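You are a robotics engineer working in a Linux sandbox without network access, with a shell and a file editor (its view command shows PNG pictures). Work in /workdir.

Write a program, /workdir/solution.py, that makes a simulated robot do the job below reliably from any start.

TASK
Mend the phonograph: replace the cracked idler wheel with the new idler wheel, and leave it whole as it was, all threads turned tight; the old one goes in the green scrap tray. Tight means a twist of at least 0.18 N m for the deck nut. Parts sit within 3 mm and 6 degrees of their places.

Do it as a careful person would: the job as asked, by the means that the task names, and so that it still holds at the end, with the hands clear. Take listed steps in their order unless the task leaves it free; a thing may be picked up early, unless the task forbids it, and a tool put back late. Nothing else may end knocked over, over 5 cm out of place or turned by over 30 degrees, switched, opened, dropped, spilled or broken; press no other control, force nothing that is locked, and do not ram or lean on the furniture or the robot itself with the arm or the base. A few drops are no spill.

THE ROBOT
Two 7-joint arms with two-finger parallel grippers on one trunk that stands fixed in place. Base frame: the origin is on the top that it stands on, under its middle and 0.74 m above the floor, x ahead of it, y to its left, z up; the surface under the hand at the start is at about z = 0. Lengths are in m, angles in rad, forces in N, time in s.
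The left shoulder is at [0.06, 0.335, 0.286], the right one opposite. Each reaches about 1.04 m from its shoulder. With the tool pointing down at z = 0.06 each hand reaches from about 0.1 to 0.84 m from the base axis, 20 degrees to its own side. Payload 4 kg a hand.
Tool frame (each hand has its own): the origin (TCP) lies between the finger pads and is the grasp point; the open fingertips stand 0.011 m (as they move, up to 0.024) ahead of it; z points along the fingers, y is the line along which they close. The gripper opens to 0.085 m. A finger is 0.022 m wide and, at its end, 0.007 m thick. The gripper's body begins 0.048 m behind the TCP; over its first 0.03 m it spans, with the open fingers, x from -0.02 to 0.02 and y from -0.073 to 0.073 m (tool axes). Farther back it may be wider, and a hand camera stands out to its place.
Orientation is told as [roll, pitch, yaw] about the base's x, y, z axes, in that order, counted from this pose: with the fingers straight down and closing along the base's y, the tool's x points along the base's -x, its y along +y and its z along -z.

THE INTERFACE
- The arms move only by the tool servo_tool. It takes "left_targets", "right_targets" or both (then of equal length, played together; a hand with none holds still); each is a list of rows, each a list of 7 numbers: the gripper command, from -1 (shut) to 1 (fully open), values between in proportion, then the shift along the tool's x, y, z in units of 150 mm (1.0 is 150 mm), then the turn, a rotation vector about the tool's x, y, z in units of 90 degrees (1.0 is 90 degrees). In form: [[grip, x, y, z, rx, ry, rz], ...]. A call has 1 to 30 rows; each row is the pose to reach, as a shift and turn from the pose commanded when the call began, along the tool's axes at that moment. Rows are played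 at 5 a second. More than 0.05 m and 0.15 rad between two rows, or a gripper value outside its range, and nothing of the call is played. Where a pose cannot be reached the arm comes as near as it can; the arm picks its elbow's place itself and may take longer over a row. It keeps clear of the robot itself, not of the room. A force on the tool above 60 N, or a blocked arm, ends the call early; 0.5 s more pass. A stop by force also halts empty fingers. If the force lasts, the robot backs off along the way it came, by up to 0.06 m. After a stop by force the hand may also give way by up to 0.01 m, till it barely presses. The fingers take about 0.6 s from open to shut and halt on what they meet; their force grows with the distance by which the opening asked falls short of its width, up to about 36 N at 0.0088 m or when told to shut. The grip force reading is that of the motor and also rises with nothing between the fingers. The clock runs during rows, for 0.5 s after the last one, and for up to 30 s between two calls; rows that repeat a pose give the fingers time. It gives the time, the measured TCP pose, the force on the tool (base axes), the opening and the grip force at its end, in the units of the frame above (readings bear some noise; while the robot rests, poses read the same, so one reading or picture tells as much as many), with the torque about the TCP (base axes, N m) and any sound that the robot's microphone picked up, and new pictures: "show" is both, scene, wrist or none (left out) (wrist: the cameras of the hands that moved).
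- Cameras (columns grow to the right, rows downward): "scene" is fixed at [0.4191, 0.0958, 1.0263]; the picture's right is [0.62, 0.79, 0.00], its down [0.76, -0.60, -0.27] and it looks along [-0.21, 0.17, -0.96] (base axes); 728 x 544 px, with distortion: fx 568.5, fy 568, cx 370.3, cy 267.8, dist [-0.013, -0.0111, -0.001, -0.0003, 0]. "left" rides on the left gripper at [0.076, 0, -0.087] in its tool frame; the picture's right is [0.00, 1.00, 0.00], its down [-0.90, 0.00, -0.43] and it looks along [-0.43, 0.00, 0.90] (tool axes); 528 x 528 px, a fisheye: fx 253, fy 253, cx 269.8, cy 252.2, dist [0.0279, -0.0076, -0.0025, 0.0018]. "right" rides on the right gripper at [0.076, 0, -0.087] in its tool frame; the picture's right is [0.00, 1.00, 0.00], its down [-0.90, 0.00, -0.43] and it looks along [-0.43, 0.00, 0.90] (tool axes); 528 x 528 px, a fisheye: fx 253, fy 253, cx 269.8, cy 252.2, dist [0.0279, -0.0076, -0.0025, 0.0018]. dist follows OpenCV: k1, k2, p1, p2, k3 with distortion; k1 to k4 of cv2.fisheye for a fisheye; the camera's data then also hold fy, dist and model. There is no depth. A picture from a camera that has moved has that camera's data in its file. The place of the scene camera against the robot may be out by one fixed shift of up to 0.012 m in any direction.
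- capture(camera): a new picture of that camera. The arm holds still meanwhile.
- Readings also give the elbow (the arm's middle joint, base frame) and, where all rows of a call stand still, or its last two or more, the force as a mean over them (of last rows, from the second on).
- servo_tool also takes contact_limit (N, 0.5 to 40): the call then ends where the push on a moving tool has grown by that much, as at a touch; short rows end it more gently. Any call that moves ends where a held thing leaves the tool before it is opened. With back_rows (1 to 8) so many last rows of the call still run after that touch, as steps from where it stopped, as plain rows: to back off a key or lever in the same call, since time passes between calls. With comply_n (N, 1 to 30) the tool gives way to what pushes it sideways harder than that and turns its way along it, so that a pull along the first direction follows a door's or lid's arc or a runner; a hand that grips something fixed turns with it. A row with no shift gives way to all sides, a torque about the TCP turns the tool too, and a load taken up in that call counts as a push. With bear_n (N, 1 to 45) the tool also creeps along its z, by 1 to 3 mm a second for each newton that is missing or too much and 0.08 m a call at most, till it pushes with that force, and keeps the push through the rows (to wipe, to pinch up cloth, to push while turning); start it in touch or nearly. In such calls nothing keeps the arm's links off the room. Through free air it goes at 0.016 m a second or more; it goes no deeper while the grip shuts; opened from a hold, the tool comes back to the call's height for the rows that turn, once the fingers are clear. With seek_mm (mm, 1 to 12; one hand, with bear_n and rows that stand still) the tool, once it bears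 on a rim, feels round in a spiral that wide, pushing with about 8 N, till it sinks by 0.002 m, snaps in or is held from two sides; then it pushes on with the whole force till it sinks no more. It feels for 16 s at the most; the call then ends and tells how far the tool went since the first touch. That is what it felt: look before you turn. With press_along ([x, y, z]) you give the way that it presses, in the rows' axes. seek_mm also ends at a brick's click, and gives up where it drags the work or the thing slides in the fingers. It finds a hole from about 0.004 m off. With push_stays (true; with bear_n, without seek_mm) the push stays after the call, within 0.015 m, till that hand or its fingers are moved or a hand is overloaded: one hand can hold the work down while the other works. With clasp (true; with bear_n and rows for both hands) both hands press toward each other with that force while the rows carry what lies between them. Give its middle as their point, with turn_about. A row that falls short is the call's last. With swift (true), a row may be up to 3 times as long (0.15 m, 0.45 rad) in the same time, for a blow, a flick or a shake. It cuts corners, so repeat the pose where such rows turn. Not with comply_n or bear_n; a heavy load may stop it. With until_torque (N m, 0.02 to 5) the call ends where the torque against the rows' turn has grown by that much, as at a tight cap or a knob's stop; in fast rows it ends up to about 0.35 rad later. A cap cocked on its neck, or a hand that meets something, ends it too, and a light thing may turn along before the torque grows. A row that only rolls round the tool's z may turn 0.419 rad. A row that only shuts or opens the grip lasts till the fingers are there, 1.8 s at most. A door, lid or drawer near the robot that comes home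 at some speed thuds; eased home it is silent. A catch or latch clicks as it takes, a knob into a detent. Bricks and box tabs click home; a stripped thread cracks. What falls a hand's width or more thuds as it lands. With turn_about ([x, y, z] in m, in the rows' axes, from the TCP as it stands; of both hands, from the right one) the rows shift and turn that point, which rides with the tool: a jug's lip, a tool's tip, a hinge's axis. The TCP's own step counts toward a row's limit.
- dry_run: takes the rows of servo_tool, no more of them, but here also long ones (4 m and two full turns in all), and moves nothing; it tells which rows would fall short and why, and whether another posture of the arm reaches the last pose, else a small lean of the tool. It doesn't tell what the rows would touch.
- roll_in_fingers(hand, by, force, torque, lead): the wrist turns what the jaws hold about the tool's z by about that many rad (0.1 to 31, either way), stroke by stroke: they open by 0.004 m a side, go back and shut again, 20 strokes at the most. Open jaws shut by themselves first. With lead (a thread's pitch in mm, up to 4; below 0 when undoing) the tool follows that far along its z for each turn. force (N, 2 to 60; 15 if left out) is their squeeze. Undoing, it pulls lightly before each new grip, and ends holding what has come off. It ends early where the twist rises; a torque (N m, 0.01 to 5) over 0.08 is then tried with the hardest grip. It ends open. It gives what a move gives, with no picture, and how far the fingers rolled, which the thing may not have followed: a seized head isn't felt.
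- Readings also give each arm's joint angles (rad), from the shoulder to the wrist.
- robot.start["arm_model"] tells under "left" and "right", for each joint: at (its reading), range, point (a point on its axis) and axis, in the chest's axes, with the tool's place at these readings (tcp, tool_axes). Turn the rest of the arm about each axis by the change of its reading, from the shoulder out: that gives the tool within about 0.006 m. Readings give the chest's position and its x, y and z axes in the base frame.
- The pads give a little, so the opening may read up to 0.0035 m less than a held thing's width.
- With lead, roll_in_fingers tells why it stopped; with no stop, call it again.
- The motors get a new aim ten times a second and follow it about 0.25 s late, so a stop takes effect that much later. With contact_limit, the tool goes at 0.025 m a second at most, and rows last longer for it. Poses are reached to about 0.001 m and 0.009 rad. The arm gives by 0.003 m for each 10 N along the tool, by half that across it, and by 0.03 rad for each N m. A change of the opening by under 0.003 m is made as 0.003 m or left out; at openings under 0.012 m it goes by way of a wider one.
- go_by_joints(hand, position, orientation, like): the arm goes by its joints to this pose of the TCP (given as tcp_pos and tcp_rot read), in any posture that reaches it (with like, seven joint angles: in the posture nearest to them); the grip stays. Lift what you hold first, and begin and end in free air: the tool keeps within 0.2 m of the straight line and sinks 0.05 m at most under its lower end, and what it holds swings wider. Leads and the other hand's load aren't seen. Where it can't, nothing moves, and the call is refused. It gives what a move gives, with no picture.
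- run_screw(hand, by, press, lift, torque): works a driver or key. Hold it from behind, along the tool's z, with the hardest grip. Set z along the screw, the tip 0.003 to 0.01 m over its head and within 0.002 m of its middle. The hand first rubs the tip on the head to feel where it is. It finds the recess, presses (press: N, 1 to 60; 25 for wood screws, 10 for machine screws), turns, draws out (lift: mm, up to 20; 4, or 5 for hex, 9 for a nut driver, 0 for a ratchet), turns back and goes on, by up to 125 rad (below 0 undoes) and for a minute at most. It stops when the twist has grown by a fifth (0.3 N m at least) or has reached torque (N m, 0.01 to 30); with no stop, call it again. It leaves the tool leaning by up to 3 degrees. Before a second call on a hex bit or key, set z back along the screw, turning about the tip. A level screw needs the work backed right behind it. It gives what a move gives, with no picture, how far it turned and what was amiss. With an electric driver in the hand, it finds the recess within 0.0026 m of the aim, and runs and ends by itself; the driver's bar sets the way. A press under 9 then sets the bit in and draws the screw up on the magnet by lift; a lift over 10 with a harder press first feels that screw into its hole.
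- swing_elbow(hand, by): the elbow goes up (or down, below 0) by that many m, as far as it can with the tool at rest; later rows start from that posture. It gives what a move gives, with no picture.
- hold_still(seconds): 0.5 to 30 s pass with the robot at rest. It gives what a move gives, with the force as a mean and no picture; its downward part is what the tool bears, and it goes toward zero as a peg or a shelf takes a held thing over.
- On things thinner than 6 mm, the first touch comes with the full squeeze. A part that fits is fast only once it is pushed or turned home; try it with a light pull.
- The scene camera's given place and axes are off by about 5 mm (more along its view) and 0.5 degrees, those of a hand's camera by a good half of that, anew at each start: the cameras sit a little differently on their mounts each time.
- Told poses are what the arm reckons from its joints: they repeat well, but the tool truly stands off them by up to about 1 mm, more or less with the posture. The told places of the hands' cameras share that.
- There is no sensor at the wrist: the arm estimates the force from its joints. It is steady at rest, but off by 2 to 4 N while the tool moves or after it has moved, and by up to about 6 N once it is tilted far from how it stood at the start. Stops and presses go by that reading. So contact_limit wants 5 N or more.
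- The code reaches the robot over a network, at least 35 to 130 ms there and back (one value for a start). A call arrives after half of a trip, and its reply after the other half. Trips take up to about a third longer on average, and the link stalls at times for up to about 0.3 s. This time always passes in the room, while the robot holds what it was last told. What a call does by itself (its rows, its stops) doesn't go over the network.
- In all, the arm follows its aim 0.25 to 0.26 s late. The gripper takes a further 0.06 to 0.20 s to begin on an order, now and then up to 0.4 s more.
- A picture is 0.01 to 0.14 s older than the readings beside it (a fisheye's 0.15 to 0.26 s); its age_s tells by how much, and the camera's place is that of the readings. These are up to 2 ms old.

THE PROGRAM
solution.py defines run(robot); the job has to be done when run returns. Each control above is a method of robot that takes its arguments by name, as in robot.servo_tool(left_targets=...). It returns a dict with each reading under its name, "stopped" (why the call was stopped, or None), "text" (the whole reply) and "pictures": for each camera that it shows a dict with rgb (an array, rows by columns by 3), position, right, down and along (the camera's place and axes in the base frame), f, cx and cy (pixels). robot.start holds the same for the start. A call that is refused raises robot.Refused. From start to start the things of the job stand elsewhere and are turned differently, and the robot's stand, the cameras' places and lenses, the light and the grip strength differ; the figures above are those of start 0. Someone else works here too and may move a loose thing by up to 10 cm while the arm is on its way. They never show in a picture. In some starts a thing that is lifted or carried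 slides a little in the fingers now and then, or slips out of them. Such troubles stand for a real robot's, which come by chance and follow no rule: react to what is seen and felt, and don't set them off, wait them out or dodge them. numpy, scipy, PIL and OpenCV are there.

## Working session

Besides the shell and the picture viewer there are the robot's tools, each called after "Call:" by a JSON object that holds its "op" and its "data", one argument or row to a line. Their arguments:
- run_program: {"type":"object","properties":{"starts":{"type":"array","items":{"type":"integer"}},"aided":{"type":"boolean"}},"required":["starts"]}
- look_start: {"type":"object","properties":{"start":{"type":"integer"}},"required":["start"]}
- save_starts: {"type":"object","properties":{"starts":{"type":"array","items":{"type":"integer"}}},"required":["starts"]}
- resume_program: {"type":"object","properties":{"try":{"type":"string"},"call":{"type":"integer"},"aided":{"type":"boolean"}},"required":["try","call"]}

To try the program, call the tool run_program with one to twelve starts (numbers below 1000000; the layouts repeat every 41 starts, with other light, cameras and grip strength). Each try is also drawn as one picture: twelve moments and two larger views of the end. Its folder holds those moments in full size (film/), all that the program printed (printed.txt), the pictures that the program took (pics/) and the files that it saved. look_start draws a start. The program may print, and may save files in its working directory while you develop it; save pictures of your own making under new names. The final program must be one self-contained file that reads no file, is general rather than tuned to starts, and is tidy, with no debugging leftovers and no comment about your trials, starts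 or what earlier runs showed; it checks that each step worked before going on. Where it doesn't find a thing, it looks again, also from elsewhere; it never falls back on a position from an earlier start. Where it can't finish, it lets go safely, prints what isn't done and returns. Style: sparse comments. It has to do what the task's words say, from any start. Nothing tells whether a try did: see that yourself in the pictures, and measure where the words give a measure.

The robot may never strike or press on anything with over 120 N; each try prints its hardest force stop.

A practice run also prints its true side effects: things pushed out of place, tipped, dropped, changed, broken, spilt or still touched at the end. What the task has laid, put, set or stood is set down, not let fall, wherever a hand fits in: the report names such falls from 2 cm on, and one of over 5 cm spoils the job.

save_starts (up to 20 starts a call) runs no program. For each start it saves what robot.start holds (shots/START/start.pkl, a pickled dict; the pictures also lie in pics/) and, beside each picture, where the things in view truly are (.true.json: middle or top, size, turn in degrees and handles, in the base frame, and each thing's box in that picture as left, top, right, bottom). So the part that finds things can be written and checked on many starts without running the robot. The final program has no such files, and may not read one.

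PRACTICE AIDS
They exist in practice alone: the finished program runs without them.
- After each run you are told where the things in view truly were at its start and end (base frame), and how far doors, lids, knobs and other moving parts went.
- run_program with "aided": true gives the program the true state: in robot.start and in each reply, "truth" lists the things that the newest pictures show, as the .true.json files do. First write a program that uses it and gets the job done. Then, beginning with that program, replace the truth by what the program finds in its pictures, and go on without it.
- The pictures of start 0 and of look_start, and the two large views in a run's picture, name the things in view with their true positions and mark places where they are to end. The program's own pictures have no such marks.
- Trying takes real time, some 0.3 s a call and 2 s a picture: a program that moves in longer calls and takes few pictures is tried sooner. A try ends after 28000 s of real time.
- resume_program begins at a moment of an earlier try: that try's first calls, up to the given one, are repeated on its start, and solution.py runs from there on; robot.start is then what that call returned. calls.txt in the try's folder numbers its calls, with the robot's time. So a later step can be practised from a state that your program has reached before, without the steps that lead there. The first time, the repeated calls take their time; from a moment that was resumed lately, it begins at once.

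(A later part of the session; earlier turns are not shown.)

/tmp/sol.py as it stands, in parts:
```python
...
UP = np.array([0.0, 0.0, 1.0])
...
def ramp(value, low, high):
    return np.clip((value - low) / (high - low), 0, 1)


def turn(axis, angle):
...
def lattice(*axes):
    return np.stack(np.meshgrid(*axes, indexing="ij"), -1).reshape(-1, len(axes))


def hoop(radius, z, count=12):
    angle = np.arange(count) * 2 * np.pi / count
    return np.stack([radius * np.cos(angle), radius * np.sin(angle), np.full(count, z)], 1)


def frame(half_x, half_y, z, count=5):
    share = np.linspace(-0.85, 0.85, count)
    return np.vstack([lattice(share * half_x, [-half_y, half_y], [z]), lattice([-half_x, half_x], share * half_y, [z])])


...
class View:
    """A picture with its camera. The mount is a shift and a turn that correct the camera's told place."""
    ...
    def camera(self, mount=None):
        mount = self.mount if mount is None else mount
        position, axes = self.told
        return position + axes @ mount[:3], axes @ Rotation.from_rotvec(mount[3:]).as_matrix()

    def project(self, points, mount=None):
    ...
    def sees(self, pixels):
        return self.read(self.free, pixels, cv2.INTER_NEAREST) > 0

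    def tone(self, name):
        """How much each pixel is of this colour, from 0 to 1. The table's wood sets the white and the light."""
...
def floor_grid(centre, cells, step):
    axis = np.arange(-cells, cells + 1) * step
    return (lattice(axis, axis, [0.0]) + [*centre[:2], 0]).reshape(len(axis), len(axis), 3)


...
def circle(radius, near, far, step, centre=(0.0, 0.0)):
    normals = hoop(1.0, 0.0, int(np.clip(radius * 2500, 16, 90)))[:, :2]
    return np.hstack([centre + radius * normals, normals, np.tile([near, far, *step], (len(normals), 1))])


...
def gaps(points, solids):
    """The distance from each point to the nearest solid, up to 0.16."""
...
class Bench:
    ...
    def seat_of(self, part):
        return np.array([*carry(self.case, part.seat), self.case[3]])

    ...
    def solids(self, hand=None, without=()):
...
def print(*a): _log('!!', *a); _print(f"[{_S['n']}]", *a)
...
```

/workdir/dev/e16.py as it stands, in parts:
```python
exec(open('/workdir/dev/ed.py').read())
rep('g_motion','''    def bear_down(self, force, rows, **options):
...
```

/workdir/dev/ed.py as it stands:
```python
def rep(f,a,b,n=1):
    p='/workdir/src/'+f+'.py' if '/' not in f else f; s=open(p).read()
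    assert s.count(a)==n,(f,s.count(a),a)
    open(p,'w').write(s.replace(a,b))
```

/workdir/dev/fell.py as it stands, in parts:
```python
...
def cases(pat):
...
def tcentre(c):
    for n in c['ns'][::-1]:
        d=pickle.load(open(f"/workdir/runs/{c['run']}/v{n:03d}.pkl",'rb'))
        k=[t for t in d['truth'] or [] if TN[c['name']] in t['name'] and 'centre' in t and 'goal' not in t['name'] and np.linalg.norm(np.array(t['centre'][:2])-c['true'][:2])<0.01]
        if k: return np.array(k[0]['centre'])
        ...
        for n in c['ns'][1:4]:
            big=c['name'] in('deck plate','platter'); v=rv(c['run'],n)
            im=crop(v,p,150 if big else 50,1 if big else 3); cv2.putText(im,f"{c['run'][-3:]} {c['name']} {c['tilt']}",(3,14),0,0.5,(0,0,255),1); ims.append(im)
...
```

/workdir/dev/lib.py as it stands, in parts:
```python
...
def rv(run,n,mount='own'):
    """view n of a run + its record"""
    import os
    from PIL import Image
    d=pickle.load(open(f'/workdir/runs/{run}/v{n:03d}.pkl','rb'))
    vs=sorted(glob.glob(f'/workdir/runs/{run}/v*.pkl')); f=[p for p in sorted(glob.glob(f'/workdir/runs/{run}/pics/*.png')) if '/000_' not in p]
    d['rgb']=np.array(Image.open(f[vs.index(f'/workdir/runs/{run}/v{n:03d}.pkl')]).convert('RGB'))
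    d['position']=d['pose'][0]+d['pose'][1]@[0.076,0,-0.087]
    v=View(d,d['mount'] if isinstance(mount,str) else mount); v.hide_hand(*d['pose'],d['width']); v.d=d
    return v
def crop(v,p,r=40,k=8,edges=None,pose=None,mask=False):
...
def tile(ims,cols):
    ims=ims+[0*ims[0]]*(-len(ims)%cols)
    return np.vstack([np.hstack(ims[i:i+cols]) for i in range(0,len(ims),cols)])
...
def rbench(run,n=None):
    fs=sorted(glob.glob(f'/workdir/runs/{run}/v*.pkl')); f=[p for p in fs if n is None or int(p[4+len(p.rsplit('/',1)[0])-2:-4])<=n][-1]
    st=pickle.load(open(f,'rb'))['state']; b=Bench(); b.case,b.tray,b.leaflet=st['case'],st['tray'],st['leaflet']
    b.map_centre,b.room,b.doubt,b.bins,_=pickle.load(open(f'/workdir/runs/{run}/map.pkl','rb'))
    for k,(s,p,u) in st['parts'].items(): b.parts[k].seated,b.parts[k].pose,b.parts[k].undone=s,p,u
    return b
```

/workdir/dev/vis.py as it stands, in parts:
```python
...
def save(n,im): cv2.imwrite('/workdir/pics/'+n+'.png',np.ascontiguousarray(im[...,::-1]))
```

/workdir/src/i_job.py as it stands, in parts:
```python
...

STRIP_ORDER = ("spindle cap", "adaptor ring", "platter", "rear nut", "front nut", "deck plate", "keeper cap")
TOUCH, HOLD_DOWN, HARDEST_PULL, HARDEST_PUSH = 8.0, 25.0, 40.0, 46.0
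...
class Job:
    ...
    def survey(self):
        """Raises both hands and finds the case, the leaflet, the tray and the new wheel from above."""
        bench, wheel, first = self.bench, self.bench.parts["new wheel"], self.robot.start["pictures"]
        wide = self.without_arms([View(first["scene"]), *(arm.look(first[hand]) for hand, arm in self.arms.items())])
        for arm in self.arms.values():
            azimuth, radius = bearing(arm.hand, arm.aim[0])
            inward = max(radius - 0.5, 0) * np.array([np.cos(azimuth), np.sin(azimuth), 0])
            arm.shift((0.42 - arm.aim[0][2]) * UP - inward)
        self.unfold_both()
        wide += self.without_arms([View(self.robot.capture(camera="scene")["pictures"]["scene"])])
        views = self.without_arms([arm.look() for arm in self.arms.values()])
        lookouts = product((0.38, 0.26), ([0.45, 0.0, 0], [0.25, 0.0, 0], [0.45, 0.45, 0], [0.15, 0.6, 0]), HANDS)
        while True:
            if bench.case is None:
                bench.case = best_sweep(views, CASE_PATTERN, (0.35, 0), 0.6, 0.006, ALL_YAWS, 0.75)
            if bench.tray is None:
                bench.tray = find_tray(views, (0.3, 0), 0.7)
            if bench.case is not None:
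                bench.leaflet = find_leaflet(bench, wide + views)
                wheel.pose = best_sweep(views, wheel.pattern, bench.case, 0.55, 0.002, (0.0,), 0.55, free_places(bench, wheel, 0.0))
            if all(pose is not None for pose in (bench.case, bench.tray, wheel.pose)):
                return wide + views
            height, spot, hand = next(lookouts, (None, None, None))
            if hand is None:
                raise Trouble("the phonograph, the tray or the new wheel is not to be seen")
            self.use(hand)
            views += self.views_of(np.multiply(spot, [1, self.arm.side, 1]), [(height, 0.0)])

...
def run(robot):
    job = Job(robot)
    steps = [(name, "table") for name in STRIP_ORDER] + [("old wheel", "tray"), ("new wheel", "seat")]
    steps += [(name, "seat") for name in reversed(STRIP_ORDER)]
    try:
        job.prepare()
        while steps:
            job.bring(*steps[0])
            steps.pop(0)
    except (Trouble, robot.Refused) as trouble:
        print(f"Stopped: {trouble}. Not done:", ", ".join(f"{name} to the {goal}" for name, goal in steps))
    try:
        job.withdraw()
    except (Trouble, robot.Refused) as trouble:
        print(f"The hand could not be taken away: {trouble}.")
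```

View /workdir/pics/fell.png

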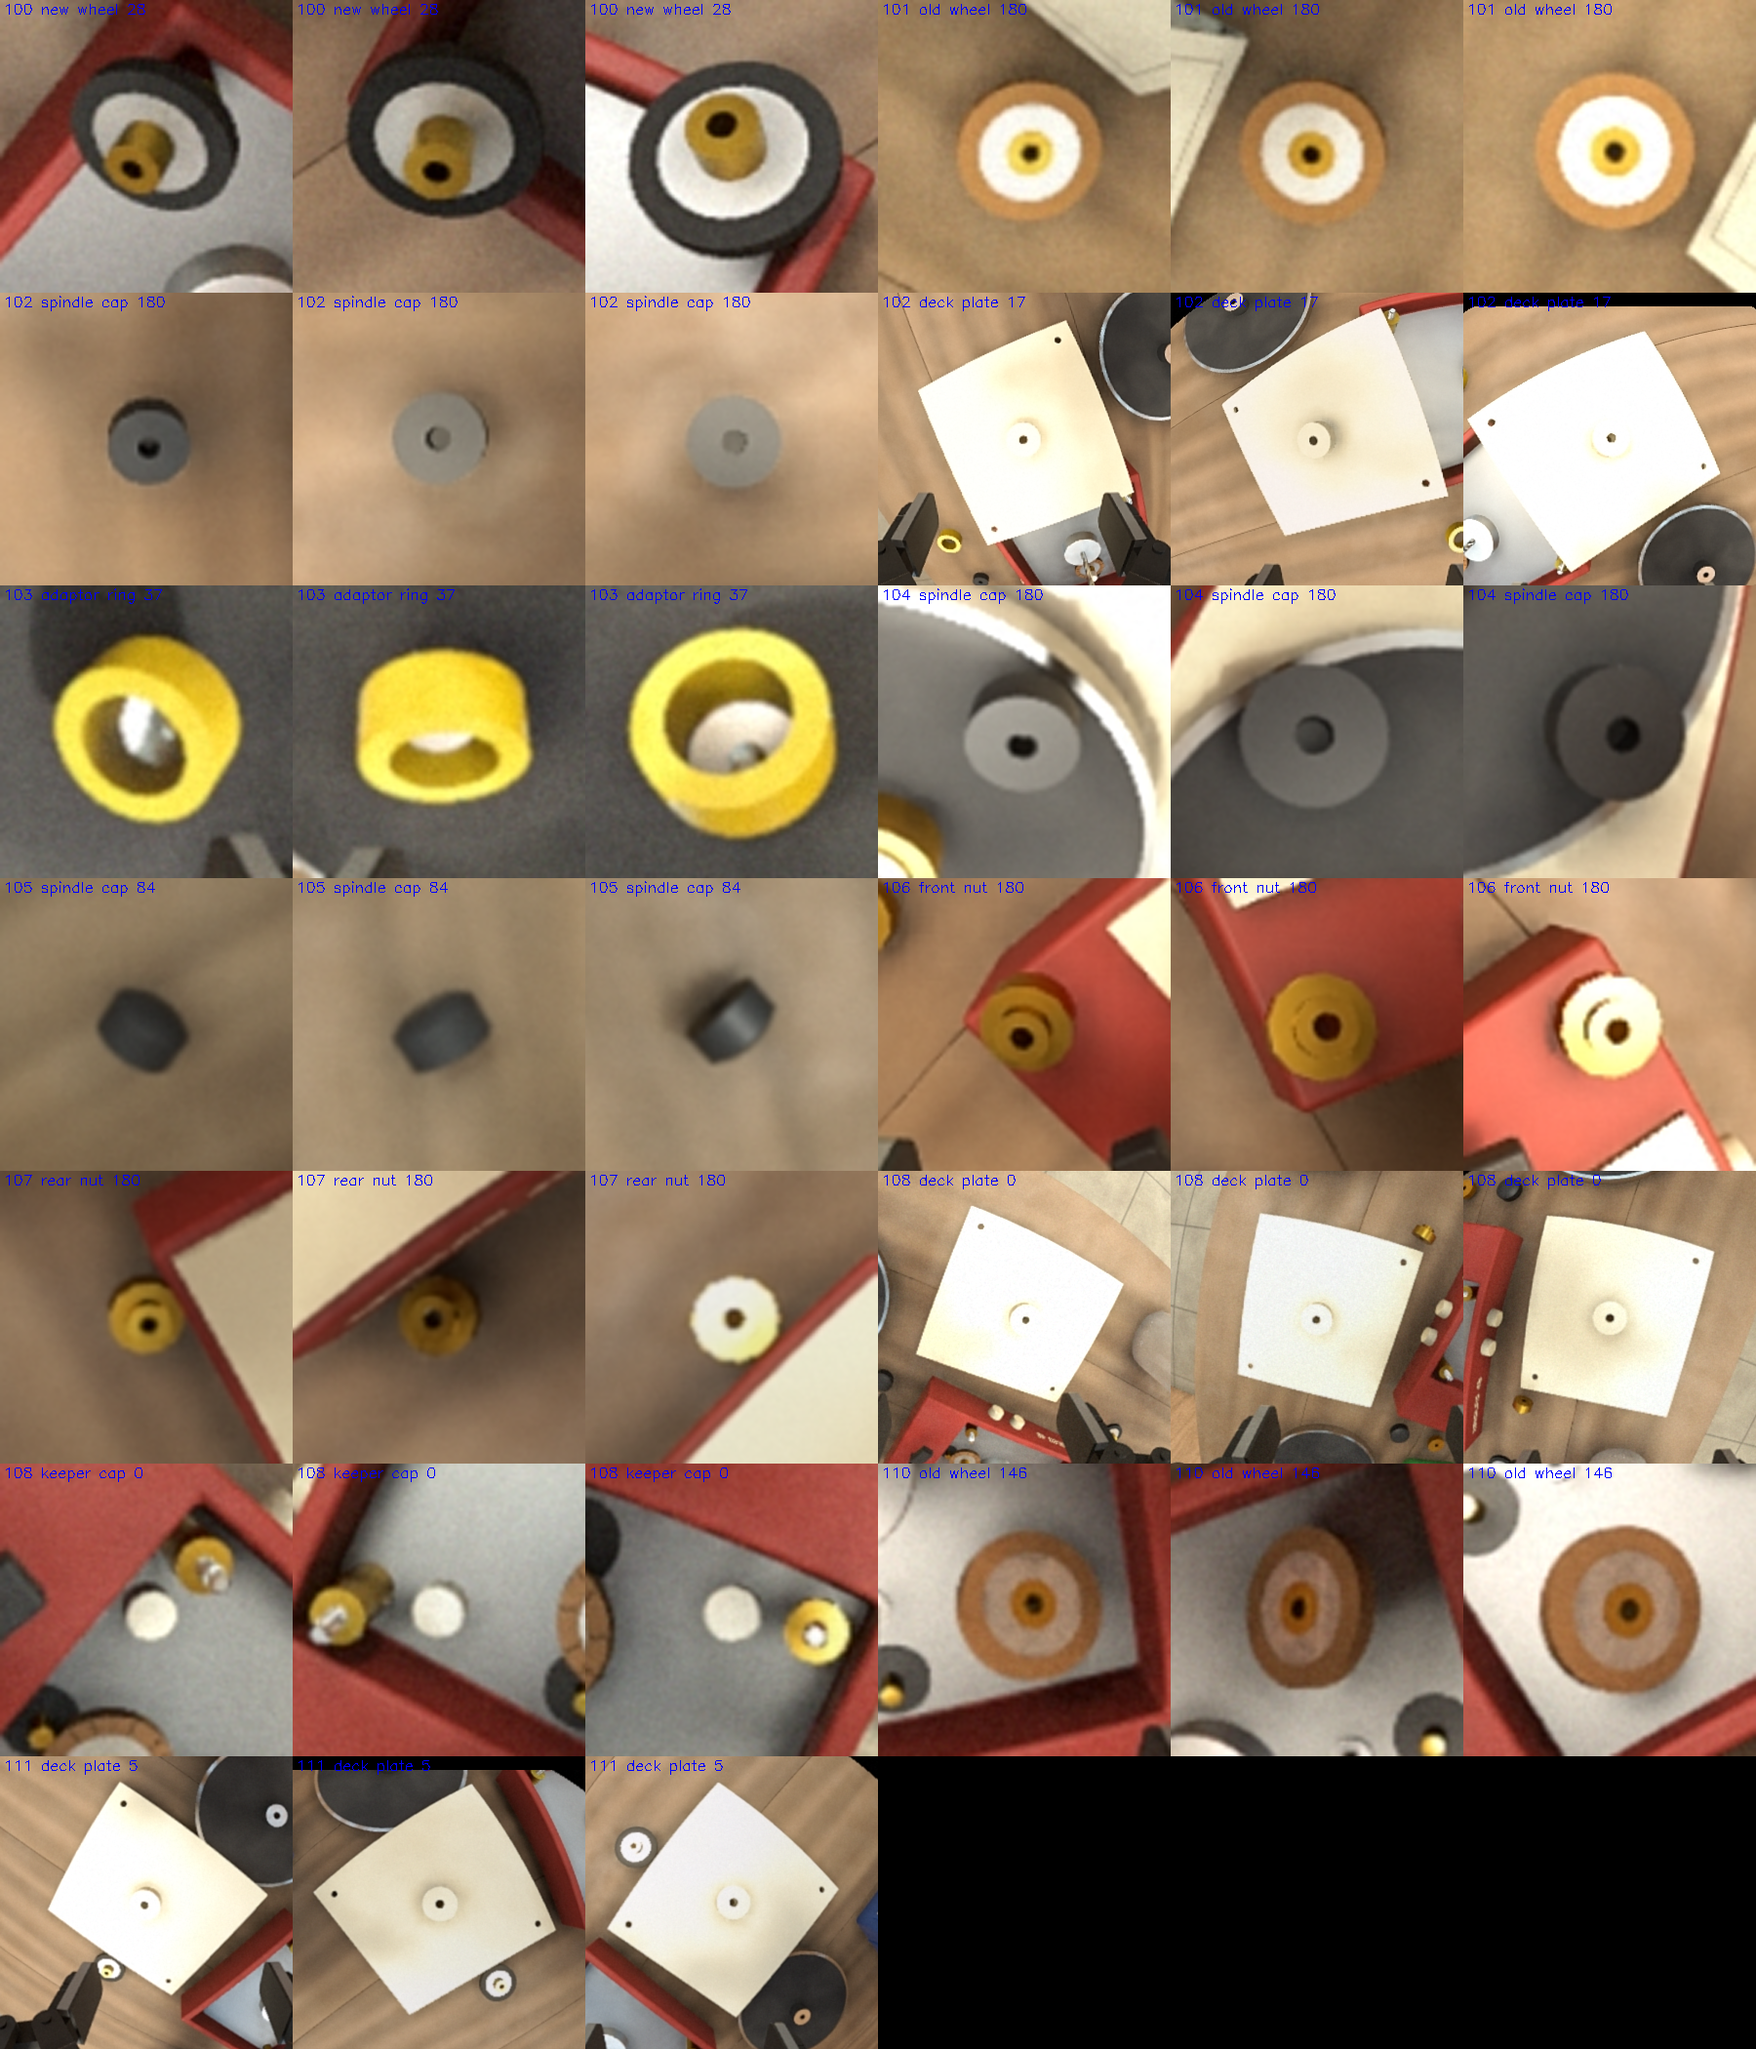

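```bash
cd /workdir; mkdir -p dev/src_v1; cp src/*.py dev/src_v1/; cat > dev/lost.py <<'E'
COMPASS = hoop(1.0, 0.0, 16)[:, :2]


def lines(self, slack):
    """For each of eight directions, stacked: how clearly an edge lies across it within slack pixels."""
    self.__dict__.setdefault('line_maps', {})
    if not self.line_maps:
        smooth = np.log(cv2.GaussianBlur(self.rgb, (0, 0), 0.9) + 30)
        du, dv = (cv2.Sobel(smooth, cv2.CV_32F, *way, scale=0.125) for way in ((1, 0), (0, 1)))
        steepest = cv2.dilate(np.sqrt(np.sum(du**2 + dv**2, -1)), np.ones((3, 3))) + 1e-6
        slopes = [np.linalg.norm(c * du + s * dv, axis=-1) for c, s in COMPASS[:8].astype(np.float32)]
        self.line_maps[0] = np.vstack([ramp(slope, LO, HI) * ramp(slope / steepest, 0.6, 0.95) * self.free for slope in slopes])
    if slack not in self.line_maps:
        self.line_maps[slack] = cv2.blur(cv2.dilate(self.line_maps[0], np.ones((slack, slack))), (slack, slack))
    return self.line_maps[slack]
LO, HI, BASE = 0.012, 0.05, 0.4

def edge_at(self, pixels, normals, slack):
    """How clearly the picture shows an edge with this normal at each pixel; NaN where it is hidden."""
    way = np.round(np.arctan2(normals[..., 1], normals[..., 0]) * 8 / np.pi) % 8
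    stacked = pixels + np.multiply.outer(way, [0, len(self.rgb)])
    return np.where(self.sees(pixels), self.read(self.lines(slack), stacked), np.nan)
View.lines, View.edge_at = lines, edge_at

def read(image, pixels, order=cv2.INTER_LINEAR):
    flat = pixels.reshape(-1, 2).astype(np.float32)
    rows = np.resize(flat, (len(flat) // 1000 + 1, 1000, 2)) if len(flat) else np.zeros((1,1000,2),np.float32)
    return cv2.remap(image, rows, None, order).reshape(-1, *image.shape[2:])[:len(flat)].reshape(pixels.shape[:-1] + image.shape[2:])
View.read = staticmethod(read)

SHAPES = {
 'spindle cap': dict(drums=[(0.0144, 0, 0.0125)], marks=[(0.0037, 0, -1)], landmark=(0.012, 0.007), tone='plain'),
 'adaptor ring': dict(drums=[(0.019, 0, 0.016)], marks=[(0.0123, 0, -1), (0.0123, 0.016, 1)], landmark=(0.016, 0.008), tone='yellow'),
 'platter': dict(drums=[(0.085, 0, 0.016), (0.0121, 0.016, 0.034)], marks=[(0.0808, 0.0158, 1), (0.0038, 0.034, 1)], landmark=(0.0121, 0.034), tone='plain'),
 'rear nut': dict(drums=[(0.0126, 0.0048, 0.015), (0.0072, 0, 0.0048)], marks=[(0.0031, 0, -1), (0.0031, 0.015, 1)], landmark=(0.011, 0.009), tone='yellow'),
 'deck plate': dict(drums=[(0.018, 0.004, 0.0175)], marks=[(0.0046, 0.0175, 1)], landmark=(0.0046, 0.0175), tone='pale'),
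 'keeper cap': dict(drums=[(0.0079, 0, 0.0097)], marks=[(0.003, 0, -1)], landmark=(0.007, 0.005), tone='plain'),
 'old wheel': dict(drums=[(0.0238, 0, 0.007), (0.0078, 0.007, 0.018)], marks=[(0.0168, 0.007, 1), (0.0168, 0, -1), (0.0078, 0, -1), (0.0078, 0.007, 1), (0.0032, 0, -1), (0.0032, 0.018, 1)], landmark=(0.018, 0.005), tone='yellow'),
}
SHAPES['front nut'] = SHAPES['rear nut']; SHAPES['new wheel'] = SHAPES['old wheel']


def wires(part):
    """Lines that may show on the part: point, tangent, normals of the two faces that meet there, weight as a mark."""
    rows = []
    def add(points, tangents, first, second, mark):
        rows.append(np.hstack([*(np.broadcast_to(v, points.shape) for v in (points, tangents, first, second)), np.full((len(points), 1), mark)]))
    out = hoop(1.0, 0.0, 24)
    for radius, low, high in part.drums:
        for z, way in ((low, -UP), (high, UP)):
            add(radius * out + z * UP, np.cross(UP, out), out, way, 0.0)
        for z in np.linspace(low, high, 2 + int(np.clip(4 * (high - low) / radius, 1, 4)))[1:-1]:
            add(radius * out + z * UP, UP, out @ turn(2, np.pi / 24), out @ turn(2, -np.pi / 24), 0.0)
    for radius, z, way in part.marks:
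        add(radius * out[::2] + z * UP, np.cross(UP, out[::2]), way * UP, way * UP, 1.0)
    if part.is_plate:
        rim = frame(*part.half, 0.002, 12)
        add(rim, np.where(abs(rim[:, :1]) == part.half[0], [0, 1, 0], [1, 0, 0]), UP, -UP, 0.0)
    return np.vstack(rows)


def shown(part, eye):
    """The points and tangents of the part's lines that show from this eye, in the part's frame."""
    points, tangents, first, second = np.split(part.wires[:, :12], 4, 1)
    rays = eye - points
    rays /= np.linalg.norm(rays, axis=1, keepdims=True)
    first, second = np.sum(rays * first, 1), np.sum(rays * second, 1)
    keep = np.where(part.wires[:, 12] > 0, first > 0.25, first * second < 0) & (abs(np.sum(rays * tangents, 1)) < 0.9)
    points, tangents, rays = points[keep], tangents[keep], rays[keep]
    x, y, z = np.moveaxis(points + np.multiply.outer([0.002, 0.005, 0.009, 0.014, 0.02], rays), -1, 0)
    keep = ~np.any([(np.hypot(x, y) < 0.97 * radius) & (z > low) & (z < high) for radius, low, high in part.drums], (0, 1))
    return points[keep], tangents[keep]


def agreement(part, views, places, rot, slack):
    """For the part turned so, with its landmark at each of these places: the evidence for it, and the share of its lines seen."""
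    pivot, middle = part.landmark[1] * UP, places.mean(0)
    found = []
    for view in views:
        points, tangents = shown(part, (view.camera()[0] - middle) @ rot + pivot)
        points = (points - pivot) @ rot.T
        along = view.project(middle + points + 1e-4 * tangents @ rot.T) - view.project(middle + points)
        found.append(view.edge_at(view.project(places[:, None] + points), along[:, ::-1] * [-1, 1], slack))
    found = np.hstack(found)
    return np.nansum(found - BASE, 1) / len(views), np.nansum(found, 1) / np.maximum(np.isfinite(found).sum(1), 0.6 * found.shape[1])


def attitudes(part):
    big = part.radius > 0.05 or part.is_plate
    step = 0.22 if big else 0.5
    tilts = np.arange(0, 0.7, step) if big else np.linspace(0, np.pi, 7)
    found = []
    for tilt in tilts:
        for azimuth in hoop(1.0, 0.0, max(round(2 * np.pi * np.sin(tilt) / step), 1)):
            found += [Rotation.from_rotvec(tilt * azimuth).as_matrix() @ turn(2, yaw) for yaw in (np.arange(24) * np.pi / 24 if part.is_plate else [0])]
    return found


def suspects(bench, part, views, around, reach):
    """The places where the pictures agree on something round of the part's size and colour."""
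    radius = part.landmark[0]
    grid = floor_grid(around, int(reach / 0.003), 0.003)[..., None, :] + np.multiply.outer(np.arange(0.004, 0.135, 0.003), UP)
    places = grid.reshape(-1, 3)
    total, count = 0, 0
    for view in views:
        pixels = view.project(places)
        seen = view.sees(pixels)
        size = 2 * int(700 * radius) + 1
        total = total + seen * view.read(cv2.dilate(view.tone(part.tone).astype(np.float32), np.ones((size, size))), pixels)
        count = count + seen
    toned = total / np.maximum(count, 2)
    index = np.flatnonzero(toned > 0.45)
    if len(index) == 0: return []
    gap = np.minimum(gaps(places[index], bench.solids(without=[part])), places[index, 2])
    index = index[(gap > -0.001) & (gap < part.height + 0.5 * max(part.radius, *part.half) + 0.008)]
    places, round_ = places[index], []
    for view in views:
        size = radius * view.lens['f'] / np.linalg.norm(places - view.camera()[0], axis=1)
        rim = view.project(places)[:, None] + np.multiply.outer(size, COMPASS)
        round_.append(view.edge_at(rim, COMPASS, 2 * int(np.clip(radius * 200, 1, 3)) + 1))
    round_ = np.hstack(round_)
    score = np.nansum(round_, 1) / np.maximum(np.isfinite(round_).sum(1), 32) * np.sqrt(toned[index])
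    found = []
    while len(found) < 8 and len(score) and score.max() > 0.25:
        found.append(places[np.argmax(score)])
        score[np.linalg.norm((places - found[-1]) * [1, 1, 0.5], axis=1) < 0.008] = 0
    return found


CUBE = lattice(*[[-1, 0, 1]] * 3)

def climb(part, views, place, rot, step):
    """Shifts and turns the part in steps of this size while the evidence grows."""
    size = max(part.radius, *part.half)
    turns = np.eye(3)[:2 + part.is_plate] * min(1.5 * step / size, 0.25)
    turns = Rotation.from_rotvec(np.vstack([0 * UP, turns, -turns])).as_matrix()
    slack = 2 * int(1200 * step) + 1
    for _ in range(8):
        places = place + CUBE * [1, 1, 1.6] * min(step, 0.002)
        scores = np.array([agreement(part, views, places, rot @ nudge, slack) for nudge in turns])
        i, j = np.unravel_index(np.argmax(scores[:, 0]), scores[:, 0].shape)
        if scores[i, 0, j] <= scores[0, 0, 13] + 1e-6:
            break
        place, rot = places[j], rot @ turns[i]
    return *scores[i, :, j], place, rot


def locate(bench, part, views, around, reach):
    big = part.radius > 0.05 or part.is_plate
    step = 0.008 if big else 0.002
    guesses = []
    t=time.time()
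    sus=suspects(bench, part, views, around, reach)
    DBG.update(sus=sus,t1=time.time()-t)
    for place in sus[:3 if big else 8]:
        places = place + (np.zeros((1, 3)) if big else CUBE * [0.0025, 0.0025, 0.005])
        for rot in attitudes(part):
            scores = agreement(part, views, places, rot, 2 * int(1200 * step) + 1)
            guesses.append((*np.array(scores)[:, np.argmax(scores[0])], places[np.argmax(scores[0])], rot))
    DBG.update(t2=time.time()-t)
    for keep in (16, 8, 4, 3, 2):
        guesses.sort(key=lambda g: -g[0])
        best = []
        for g in guesses:
            if len(best) < keep and not any(np.linalg.norm(g[2] - b[2]) < 0.008 and g[3][:, 2] @ b[3][:, 2] > (0.99 if big else 0.85) for b in best):
                best.append(g)
        guesses = [climb(part, views, *g[2:], step) for g in best]
        step /= 2
        if step < 0.0004: break
    DBG.update(t3=time.time()-t)
    return sorted(guesses, key=lambda g: -g[0])
DBG = {}
E
cat > dev/l1.py <<'E'
import sys; argv=sys.argv; __name__='x'
exec(open('/workdir/dev/fell.py').read()); exec(open('/workdir/dev/lost.py').read())
def draw(v,part,g,p):
    big=part.name in('deck plate','platter'); r,k=(150,1) if big else (37,4)
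    im=crop(v,p,r,k); c=np.round(v.project(p)).astype(int); pivot=part.landmark[1]*UP
    pts,_=shown(part,(v.camera()[0]-g[2])@g[3]+pivot)
    for q in v.project(g[2]+(pts-pivot)@g[3].T): cv2.circle(im,tuple(np.round((q-c+r+0.5)*k).astype(int).tolist()),1,(0,0,255),-1)
    return cv2.resize(im,(296,296))
def job(a):
    i,c=a
    b=rbench(c['run'],c['ns'][0]); part=b.parts[c['name']]; part.__dict__.update(SHAPES[part.name]); part.wires=wires(part)
    vs=[rv(c['run'],n) for n in c['ns']]; p=tcentre(c)
    gs=locate(b,part,vs,p+[0.03,-0.04,0],0.2)
    s=f"{i} {c['run'][4:]} {c['name']:12s} tilt {c['tilt']:3d} sus {[k for k,q in enumerate(DBG['sus']) if np.linalg.norm(q-p)<0.02]} t {DBG['t1']:.1f} {DBG['t2']:.1f} {DBG['t3']:.1f}"
    for g in gs[:3]:
        mid=g[2]+(part.height/2-part.landmark[1])*g[3][:,2]
        s+=f" | {g[0]:.1f} {g[1]:.2f} t{np.degrees(np.arccos(np.clip(g[3][2,2],-1,1))):.0f} e{((mid-p)*1e3).round(0).astype(int).tolist()}"
    print(s,flush=True)
    return [draw(v,part,gs[0],p) for v in vs[1:4]] if gs else []
cs=list(enumerate(cases(argv[1])))
if len(argv)>2: cs=[cs[int(k)] for k in argv[2:]]
cv2.setNumThreads(1)
import multiprocessing as mp
__name__='__main__'; job.__module__='__main__'
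with mp.get_context('fork').Pool(2) as P: ims=sum(P.map(job,cs,1),[])
save('l1',tile(ims[:36],6))
E
OMP_NUM_THREADS=1 timeout 560 python dev/l1.py '025_*'
```

```text
1 start100 new wheel    tilt  28 sus [0, 1, 2, 4, 5, 7] t 0.8 1.6 2.6 | 24.6 0.68 t27 e[0, 1, -1] | 6.5 0.51 t153 e[-1, -4, -11] | -8.3 0.26 t108 e[2, 4, -12]
2 start101 adaptor ring tilt   0 sus [0, 1, 2, 4, 5, 6, 7] t 0.9 1.5 2.3 | 8.1 0.63 t172 e[0, 0, 1] | 8.0 0.62 t9 e[0, 0, 1] | 1.3 0.43 t30 e[1, 2, 0]
0 start100 deck plate   tilt   0 sus [0] t 1.6 4.9 6.1 | 20.6 0.64 t1 e[0, 1, 3]
3 start101 platter      tilt   0 sus [1, 3] t 1.7 1.9 3.2 | 18.3 0.65 t1 e[1, 1, 0] | -6.5 0.32 t25 e[-5, -2, 6]
4 start101 front nut    tilt   0 sus [] t 0.6 1.2 2.3 | -1.1 0.38 t153 e[-85, -246, -62] | -1.5 0.37 t128 e[-83, -241, -53] | -1.9 0.36 t121 e[-85, -241, -54]
5 start101 keeper cap   tilt   0 sus [] t 1.2 1.8 2.3 | 1.9 0.46 t27 e[14, 84, 4] | 1.8 0.46 t55 e[14, 83, 7] | 0.7 0.42 t157 e[14, 84, 3]
6 start101 old wheel    tilt 180 sus [0, 3, 4, 5, 6] t 0.8 1.5 2.6 | 17.2 0.69 t178 e[1, -1, 0] | 13.8 0.58 t1 e[1, -1, 11] | -5.8 0.33 t16 e[69, 50, 8]
8 start102 adaptor ring tilt   0 sus [0, 1, 2, 4, 6, 7] t 0.6 1.1 1.9 | 14.4 0.80 t1 e[-1, 1, 0] | 14.2 0.80 t179 e[-1, 1, 0]
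7 start102 spindle cap  tilt 180 sus [] t 1.8 2.3 3.0 | 1.1 0.45 t83 e[-44, -115, 53] | 0.4 0.42 t59 e[-41, -118, 55] | 0.2 0.41 t25 e[-43, -118, 54]
9 start102 platter      tilt   0 sus [6] t 2.3 2.5 3.8 | -8.0 0.28 t34 e[-6, -180, -71] | -8.6 0.28 t30 e[-8, -183, -72]
11 start103 adaptor ring tilt  37 sus [2, 3, 6] t 0.7 1.3 2.2 | 11.7 0.69 t34 e[0, -1, -1] | 11.4 0.68 t146 e[0, -1, -1] | -0.1 0.40 t17 e[0, -1, 0]
10 start102 deck plate   tilt  17 sus [0] t 1.8 5.1 6.6 | 17.2 0.60 t16 e[0, 0, 2] | -6.2 0.33 t10 e[2, 0, -6]
12 start104 spindle cap  tilt 180 sus [] t 2.5 3.0 3.8 | 4.7 0.56 t52 e[-120, -80, -22] | 4.1 0.54 t75 e[-120, -76, -20] | 2.7 0.50 t72 e[-123, -81, -28]
13 start105 spindle cap  tilt  84 sus [1, 5, 6] t 1.6 2.1 2.8 | 8.9 0.74 t84 e[-1, 0, -1] | 8.1 0.66 t95 e[-2, -1, 1] | 6.6 0.62 t45 e[-5, -2, -5]
14 start106 front nut    tilt   0 sus [4] t 0.7 1.3 2.2 | -0.3 0.40 t146 e[-24, 74, -48] | -0.8 0.39 t126 e[-23, 70, -50] | -4.3 0.34 t147 e[170, 90, -50]
15 start106 front nut    tilt 180 sus [1, 5] t 0.7 1.3 2.1 | 7.8 0.58 t13 e[-36, 60, -56] | 6.0 0.50 t180 e[-1, -1, -2] | -2.2 0.37 t133 e[-36, 58, -50]
17 start107 adaptor ring tilt   0 sus [0, 1, 5, 7] t 0.5 1.1 1.9 | 14.3 0.78 t1 e[0, 0, 0] | 14.2 0.78 t179 e[0, 0, 0] | 3.8 0.49 t30 e[0, 1, 1]
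16 start106 platter      tilt   0 sus [0, 1, 4] t 2.1 2.3 3.2 | 19.8 0.67 t0 e[-1, 1, 0]
18 start107 rear nut     tilt 180 sus [0, 3] t 0.6 1.2 1.9 | 4.4 0.49 t60 e[0, 3, -3] | 0.6 0.41 t152 e[150, -93, 1] | -2.0 0.37 t142 e[2, -1, 0]
20 start108 keeper cap   tilt   0 sus [0] t 2.1 2.7 3.1 | 5.6 0.58 t63 e[-22, 55, 10] | 4.7 0.55 t16 e[-22, 55, 10] | 2.0 0.45 t164 e[-22, 55, 10]
21 start109 adaptor ring tilt   0 sus [0, 4, 5, 6, 7] t 0.7 1.4 2.2 | 9.4 0.65 t169 e[1, 2, 0] | 9.4 0.65 t172 e[1, 0, 0] | 8.5 0.64 t10 e[0, 0, 1]
19 start108 deck plate   tilt   0 sus [0] t 2.4 5.8 7.8 | 22.6 0.67 t0 e[0, 0, 2] | -8.5 0.30 t13 e[-1, 1, -1]
22 start109 platter      tilt   0 sus [0, 2, 6] t 1.9 2.1 3.5 | 21.3 0.70 t1 e[0, 0, -1]
23 start109 front nut    tilt   0 sus [0, 1, 2, 6] t 0.7 1.4 2.3 | 5.3 0.52 t29 e[-1, -1, 2] | 5.1 0.52 t35 e[-2, -1, 3] | 4.0 0.48 t42 e[-1, 1, 2]
25 start110 old wheel    tilt 146 sus [1, 2, 4, 5, 6] t 1.1 1.9 3.1 | 23.3 0.78 t145 e[0, 0, -2] | 16.3 0.59 t34 e[4, -5, 7] | -0.7 0.39 t10 e[2, -2, -4]
24 start110 deck plate   tilt   0 sus [0] t 2.4 5.9 7.2 | 19.1 0.62 t0 e[1, 0, 3]
26 start111 deck plate   tilt   5 sus [0] t 1.9 5.1 6.2 | 19.5 0.63 t5 e[0, 0, 3]
```

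```bash
cd /workdir; OMP_NUM_THREADS=1 timeout 560 python dev/l1.py '025_*' 4 5 7 12 14 15 18 20 23 2 21 13 > /dev/null
```

```text
(no output)
```

View /workdir/pics/l1.png

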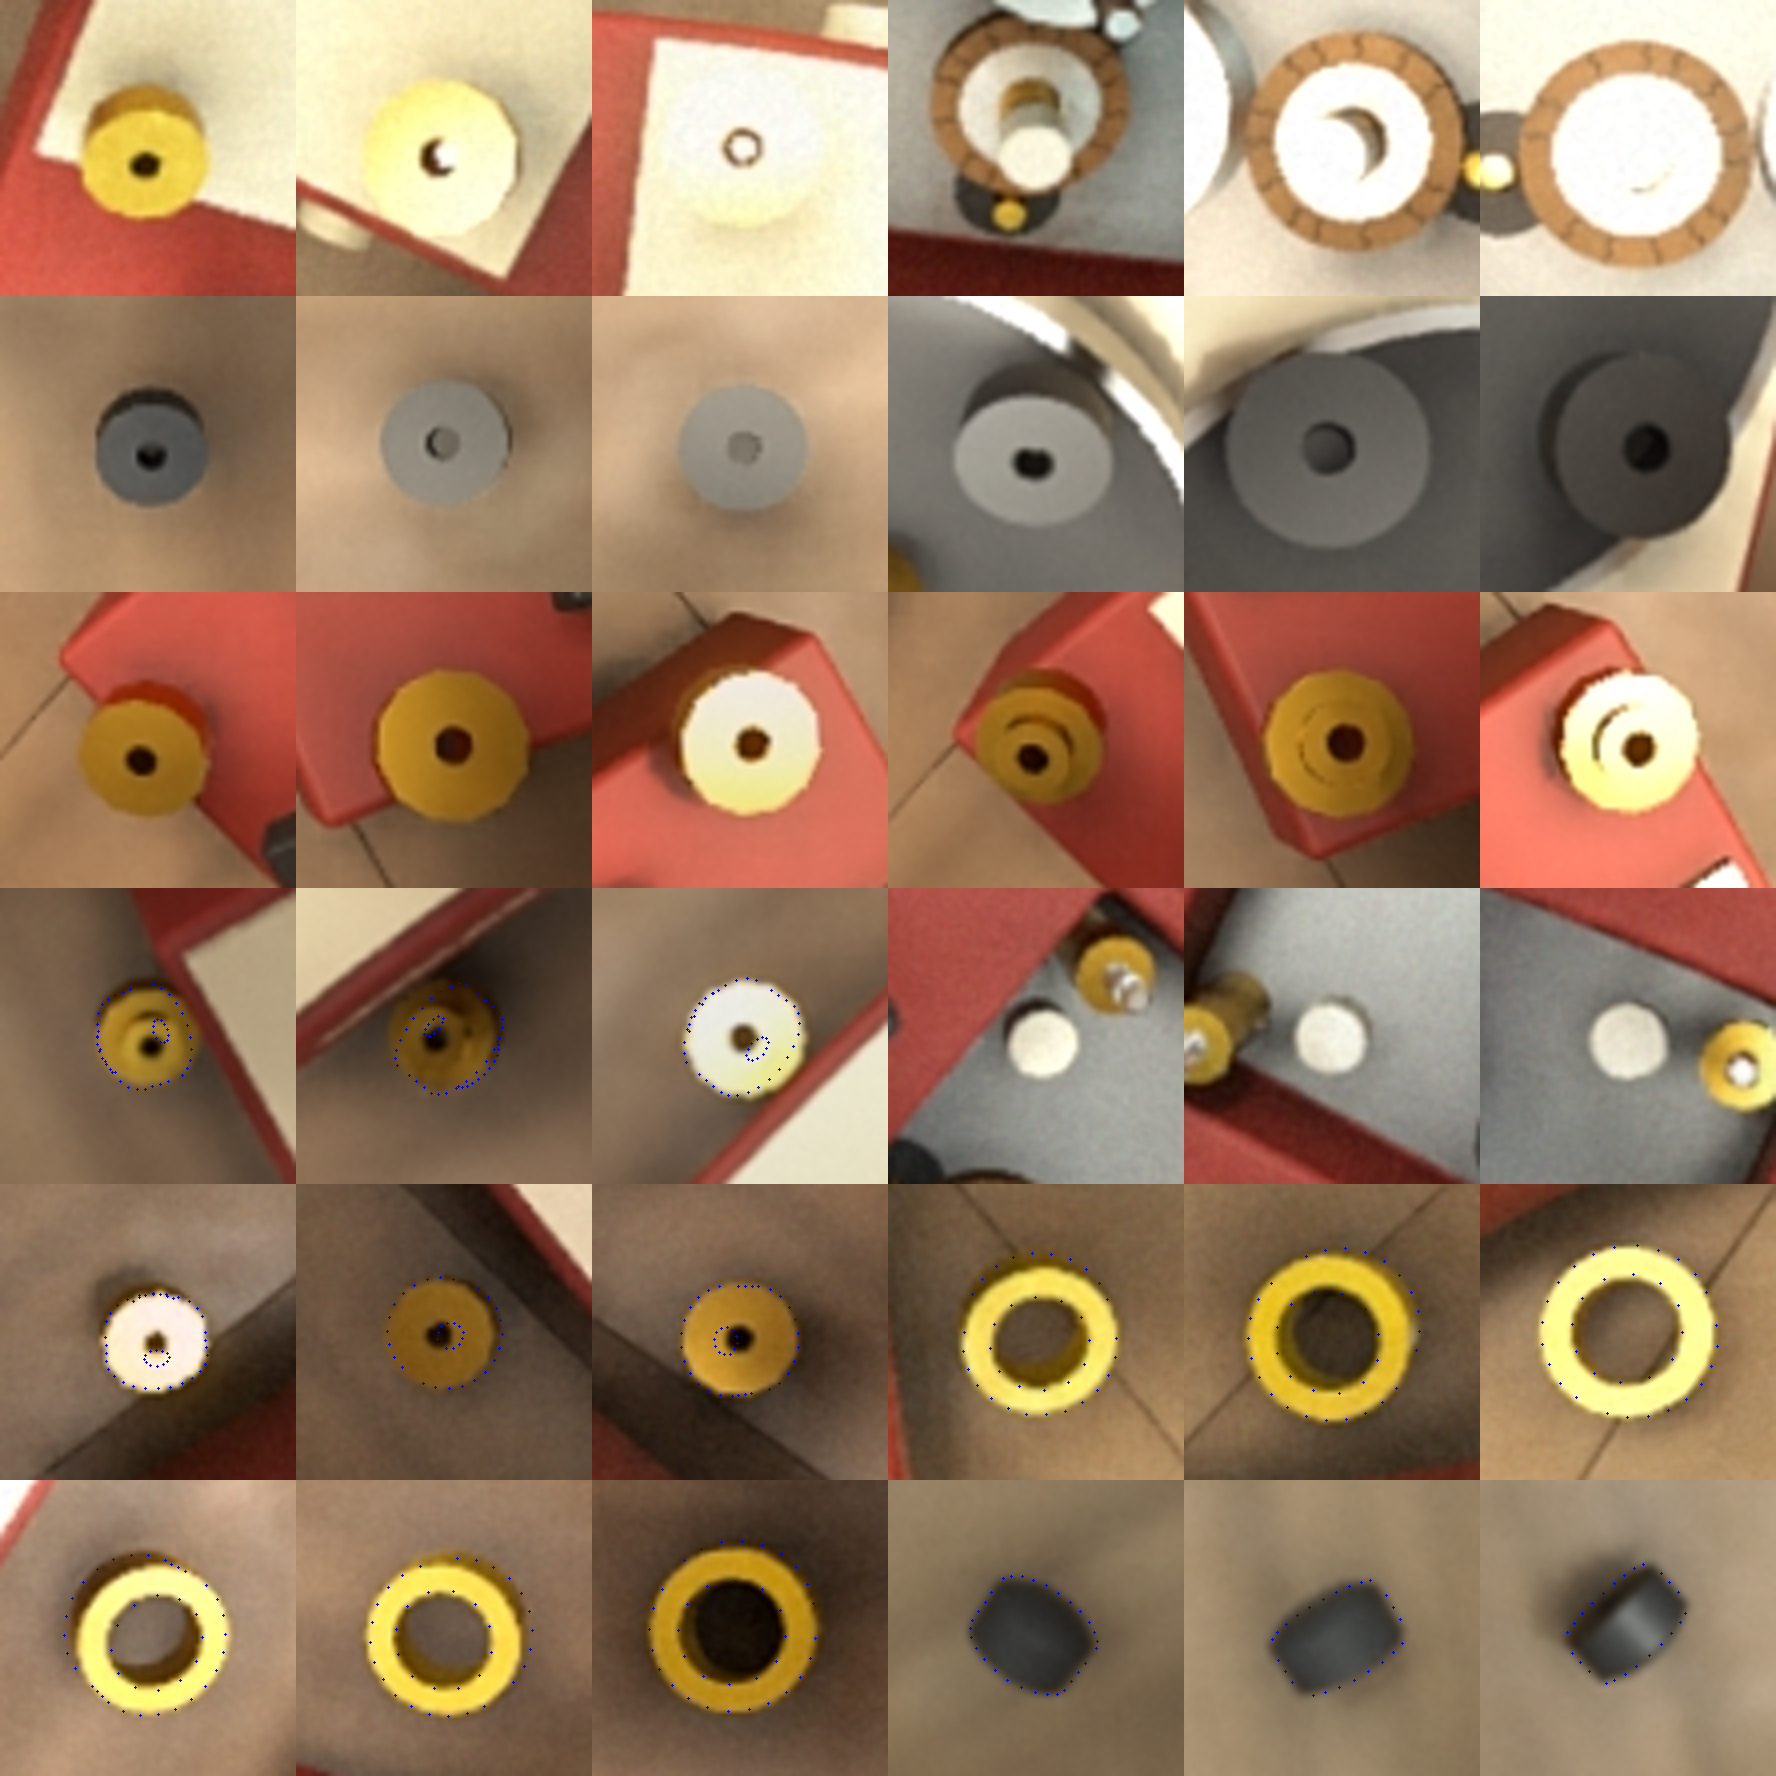

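```bash
cd /workdir; python - <<'E'
exec(open('/workdir/dev/ed.py').read())
f='/workdir/dev/lost.py'
rep(f,"add(radius * out + z * UP, np.cross(UP, out), out, way, 0.0)","add(radius * out + z * UP, np.cross(UP, out), out, way, CREASE)")
rep(f,"keep = np.where(part.wires[:, 12] > 0, first > 0.25, first * second < 0) &","keep = ((part.wires[:, 12] > 0) & (second > 0.25) | (first * second < 0)) &")
rep(f,"LO, HI, BASE = 0.012, 0.05, 0.4","import os\nLO, HI, BASE, CREASE = eval(os.environ.get('P','0.008, 0.035, 0.35, 1'))")
rep(f,"(gap > -0.001) &","(gap > 0.003) &")
rep(f,"< 0.008] = 0","< max(radius, 0.008)] = 0")
rep(f,"    DBG.update(sus=sus","""    seat = bench.seat_of(part)[:3] + (part.landmark[1] + 0.003) * UP
    if np.linalg.norm((seat - around[:3])[:2]) < reach: sus.insert(0, seat)
    DBG.update(sus=sus""")
rep(f,"sus[:3 if big else 8]","sus[:4 if big else 9]")
E
OMP_NUM_THREADS=1 timeout 560 python dev/l1.py '025_*' | sort -n
```

```text
0 start100 deck plate   tilt   0 sus [0] t 1.5 6.2 7.9 | 28.6 0.66 t1 e[0, 1, 3] | -0.5 0.35 t19 e[0, 4, -1]
1 start100 new wheel    tilt  28 sus [1] t 0.8 1.7 3.1 | 31.8 0.64 t27 e[0, 1, 0] | 12.3 0.52 t153 e[-1, -4, -11] | -6.6 0.26 t41 e[-156, -262, -16]
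2 start101 adaptor ring tilt   0 sus [1] t 0.8 1.6 2.5 | 16.3 0.71 t177 e[1, 0, 1] | 16.1 0.70 t4 e[1, 1, 1] | 2.2 0.39 t131 e[1, 1, 1]
3 start101 platter      tilt   0 sus [1] t 1.5 1.8 3.4 | -3.5 0.31 t29 e[-6, -5, 3] | -10.7 0.24 t34 e[-4, 2, -23]
4 start101 front nut    tilt   0 sus [0] t 0.7 1.5 3.0 | 6.0 0.48 t94 e[-94, -257, -66] | 3.6 0.41 t133 e[-82, -248, -59] | -0.2 0.35 t83 e[-83, -240, -48]
5 start101 keeper cap   tilt   0 sus [0] t 1.5 2.3 2.9 | 4.2 0.46 t24 e[14, 84, 3] | 3.0 0.42 t61 e[12, 90, 0] | 0.7 0.36 t117 e[12, 90, 0]
6 start101 old wheel    tilt 180 sus [0] t 0.9 1.8 3.3 | 23.8 0.70 t180 e[1, -1, 0] | 19.3 0.55 t7 e[1, -1, 11] | -4.9 0.30 t20 e[69, 51, 4]
7 start102 spindle cap  tilt 180 sus [6] t 1.6 2.3 3.2 | 14.5 0.67 t176 e[0, -1, -1] | 12.2 0.71 t7 e[0, 0, 2] | 3.1 0.45 t12 e[-43, -113, 55]
8 start102 adaptor ring tilt   0 sus [1] t 0.7 1.4 2.5 | 17.4 0.74 t174 e[-1, 1, 0] | 4.1 0.43 t38 e[0, 0, 1] | 4.1 0.43 t149 e[-1, 1, 2]
9 start102 platter      tilt   0 sus [] t 2.5 2.8 4.1 | 14.2 0.52 t0 e[-1, 0, 0] | -7.9 0.27 t21 e[-2, 5, 3]
10 start102 deck plate   tilt  17 sus [0] t 1.8 7.4 8.7 | 26.5 0.63 t17 e[0, 0, 2]
11 start103 adaptor ring tilt  37 sus [0, 3] t 0.8 1.5 2.3 | 15.3 0.65 t144 e[0, -1, -1] | 14.1 0.62 t36 e[0, -1, 0] | 1.1 0.37 t15 e[0, -1, -1]
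12 start104 spindle cap  tilt 180 sus [] t 2.6 3.4 4.5 | 5.3 0.48 t16 e[-122, -80, -24] | 4.0 0.45 t49 e[-121, -81, -24] | 1.9 0.39 t157 e[-124, -84, -32]
13 start105 spindle cap  tilt  84 sus [1] t 1.8 2.4 3.3 | 8.2 0.56 t51 e[-5, -2, -2] | 7.9 0.56 t14 e[-2, -1, -7] | 6.5 0.48 t163 e[0, -1, -8]
14 start106 front nut    tilt   0 sus [4] t 0.9 1.6 2.7 | 14.7 0.67 t4 e[-24, 73, -55] | -1.8 0.33 t126 e[-23, 70, -50] | -3.4 0.31 t132 e[164, 89, -43]
15 start106 front nut    tilt 180 sus [2] t 0.8 1.7 2.9 | 11.9 0.49 t178 e[0, 0, -2] | -3.4 0.31 t156 e[53, 127, -48] | -4.4 0.30 t135 e[49, 131, -47]
16 start106 platter      tilt   0 sus [0, 1] t 2.0 2.2 4.2 | 27.6 0.69 t0 e[-1, 1, 0] | 0.3 0.35 t29 e[2, -7, 3]
17 start107 adaptor ring tilt   0 sus [0] t 0.6 1.2 2.3 | 18.0 0.75 t6 e[0, 1, 0] | 18.0 0.75 t174 e[0, 1, 0] | 3.3 0.41 t152 e[0, 0, 1]
18 start107 rear nut     tilt 180 sus [1] t 0.6 1.3 2.7 | 9.5 0.55 t9 e[1, -1, -3] | 8.4 0.45 t179 e[0, -1, -1] | 2.5 0.38 t141 e[150, -97, 5]
19 start108 deck plate   tilt   0 sus [0] t 2.1 6.8 9.3 | 30.2 0.68 t1 e[0, 0, 2] | -6.4 0.28 t24 e[3, 2, 1]
20 start108 keeper cap   tilt   0 sus [1] t 1.8 2.4 3.2 | 11.1 0.67 t3 e[-1, 0, 0] | 8.0 0.56 t3 e[-22, 55, 11] | 7.7 0.51 t177 e[-1, 0, 0]
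21 start109 adaptor ring tilt   0 sus [1] t 0.6 1.3 2.3 | 17.1 0.72 t178 e[1, 1, 0] | 17.1 0.72 t2 e[1, 1, 0] | 1.7 0.38 t138 e[1, 1, 1]
22 start109 platter      tilt   0 sus [0, 2] t 1.8 2.0 4.0 | -2.7 0.32 t25 e[1, -7, 2] | -12.1 0.23 t37 e[-2, -1, -24]
23 start109 front nut    tilt   0 sus [0, 1, 3] t 0.7 1.3 2.5 | 13.5 0.64 t13 e[-2, 0, 1] | -2.3 0.33 t134 e[-1, -3, 7] | -3.3 0.31 t142 e[-1, 1, 8]
24 start110 deck plate   tilt   0 sus [0] t 1.9 6.4 7.7 | 26.1 0.63 t1 e[0, 0, 2]
25 start110 old wheel    tilt 146 sus [2] t 1.0 1.9 3.2 | 26.6 0.72 t145 e[0, 0, -2] | 16.9 0.51 t33 e[4, -5, 7] | 5.2 0.41 t1 e[3, -4, 7]
26 start111 deck plate   tilt   5 sus [0] t 1.9 6.6 8.1 | 27.0 0.64 t5 e[0, 0, 2] | -5.0 0.30 t20 e[0, -2, 0]
```

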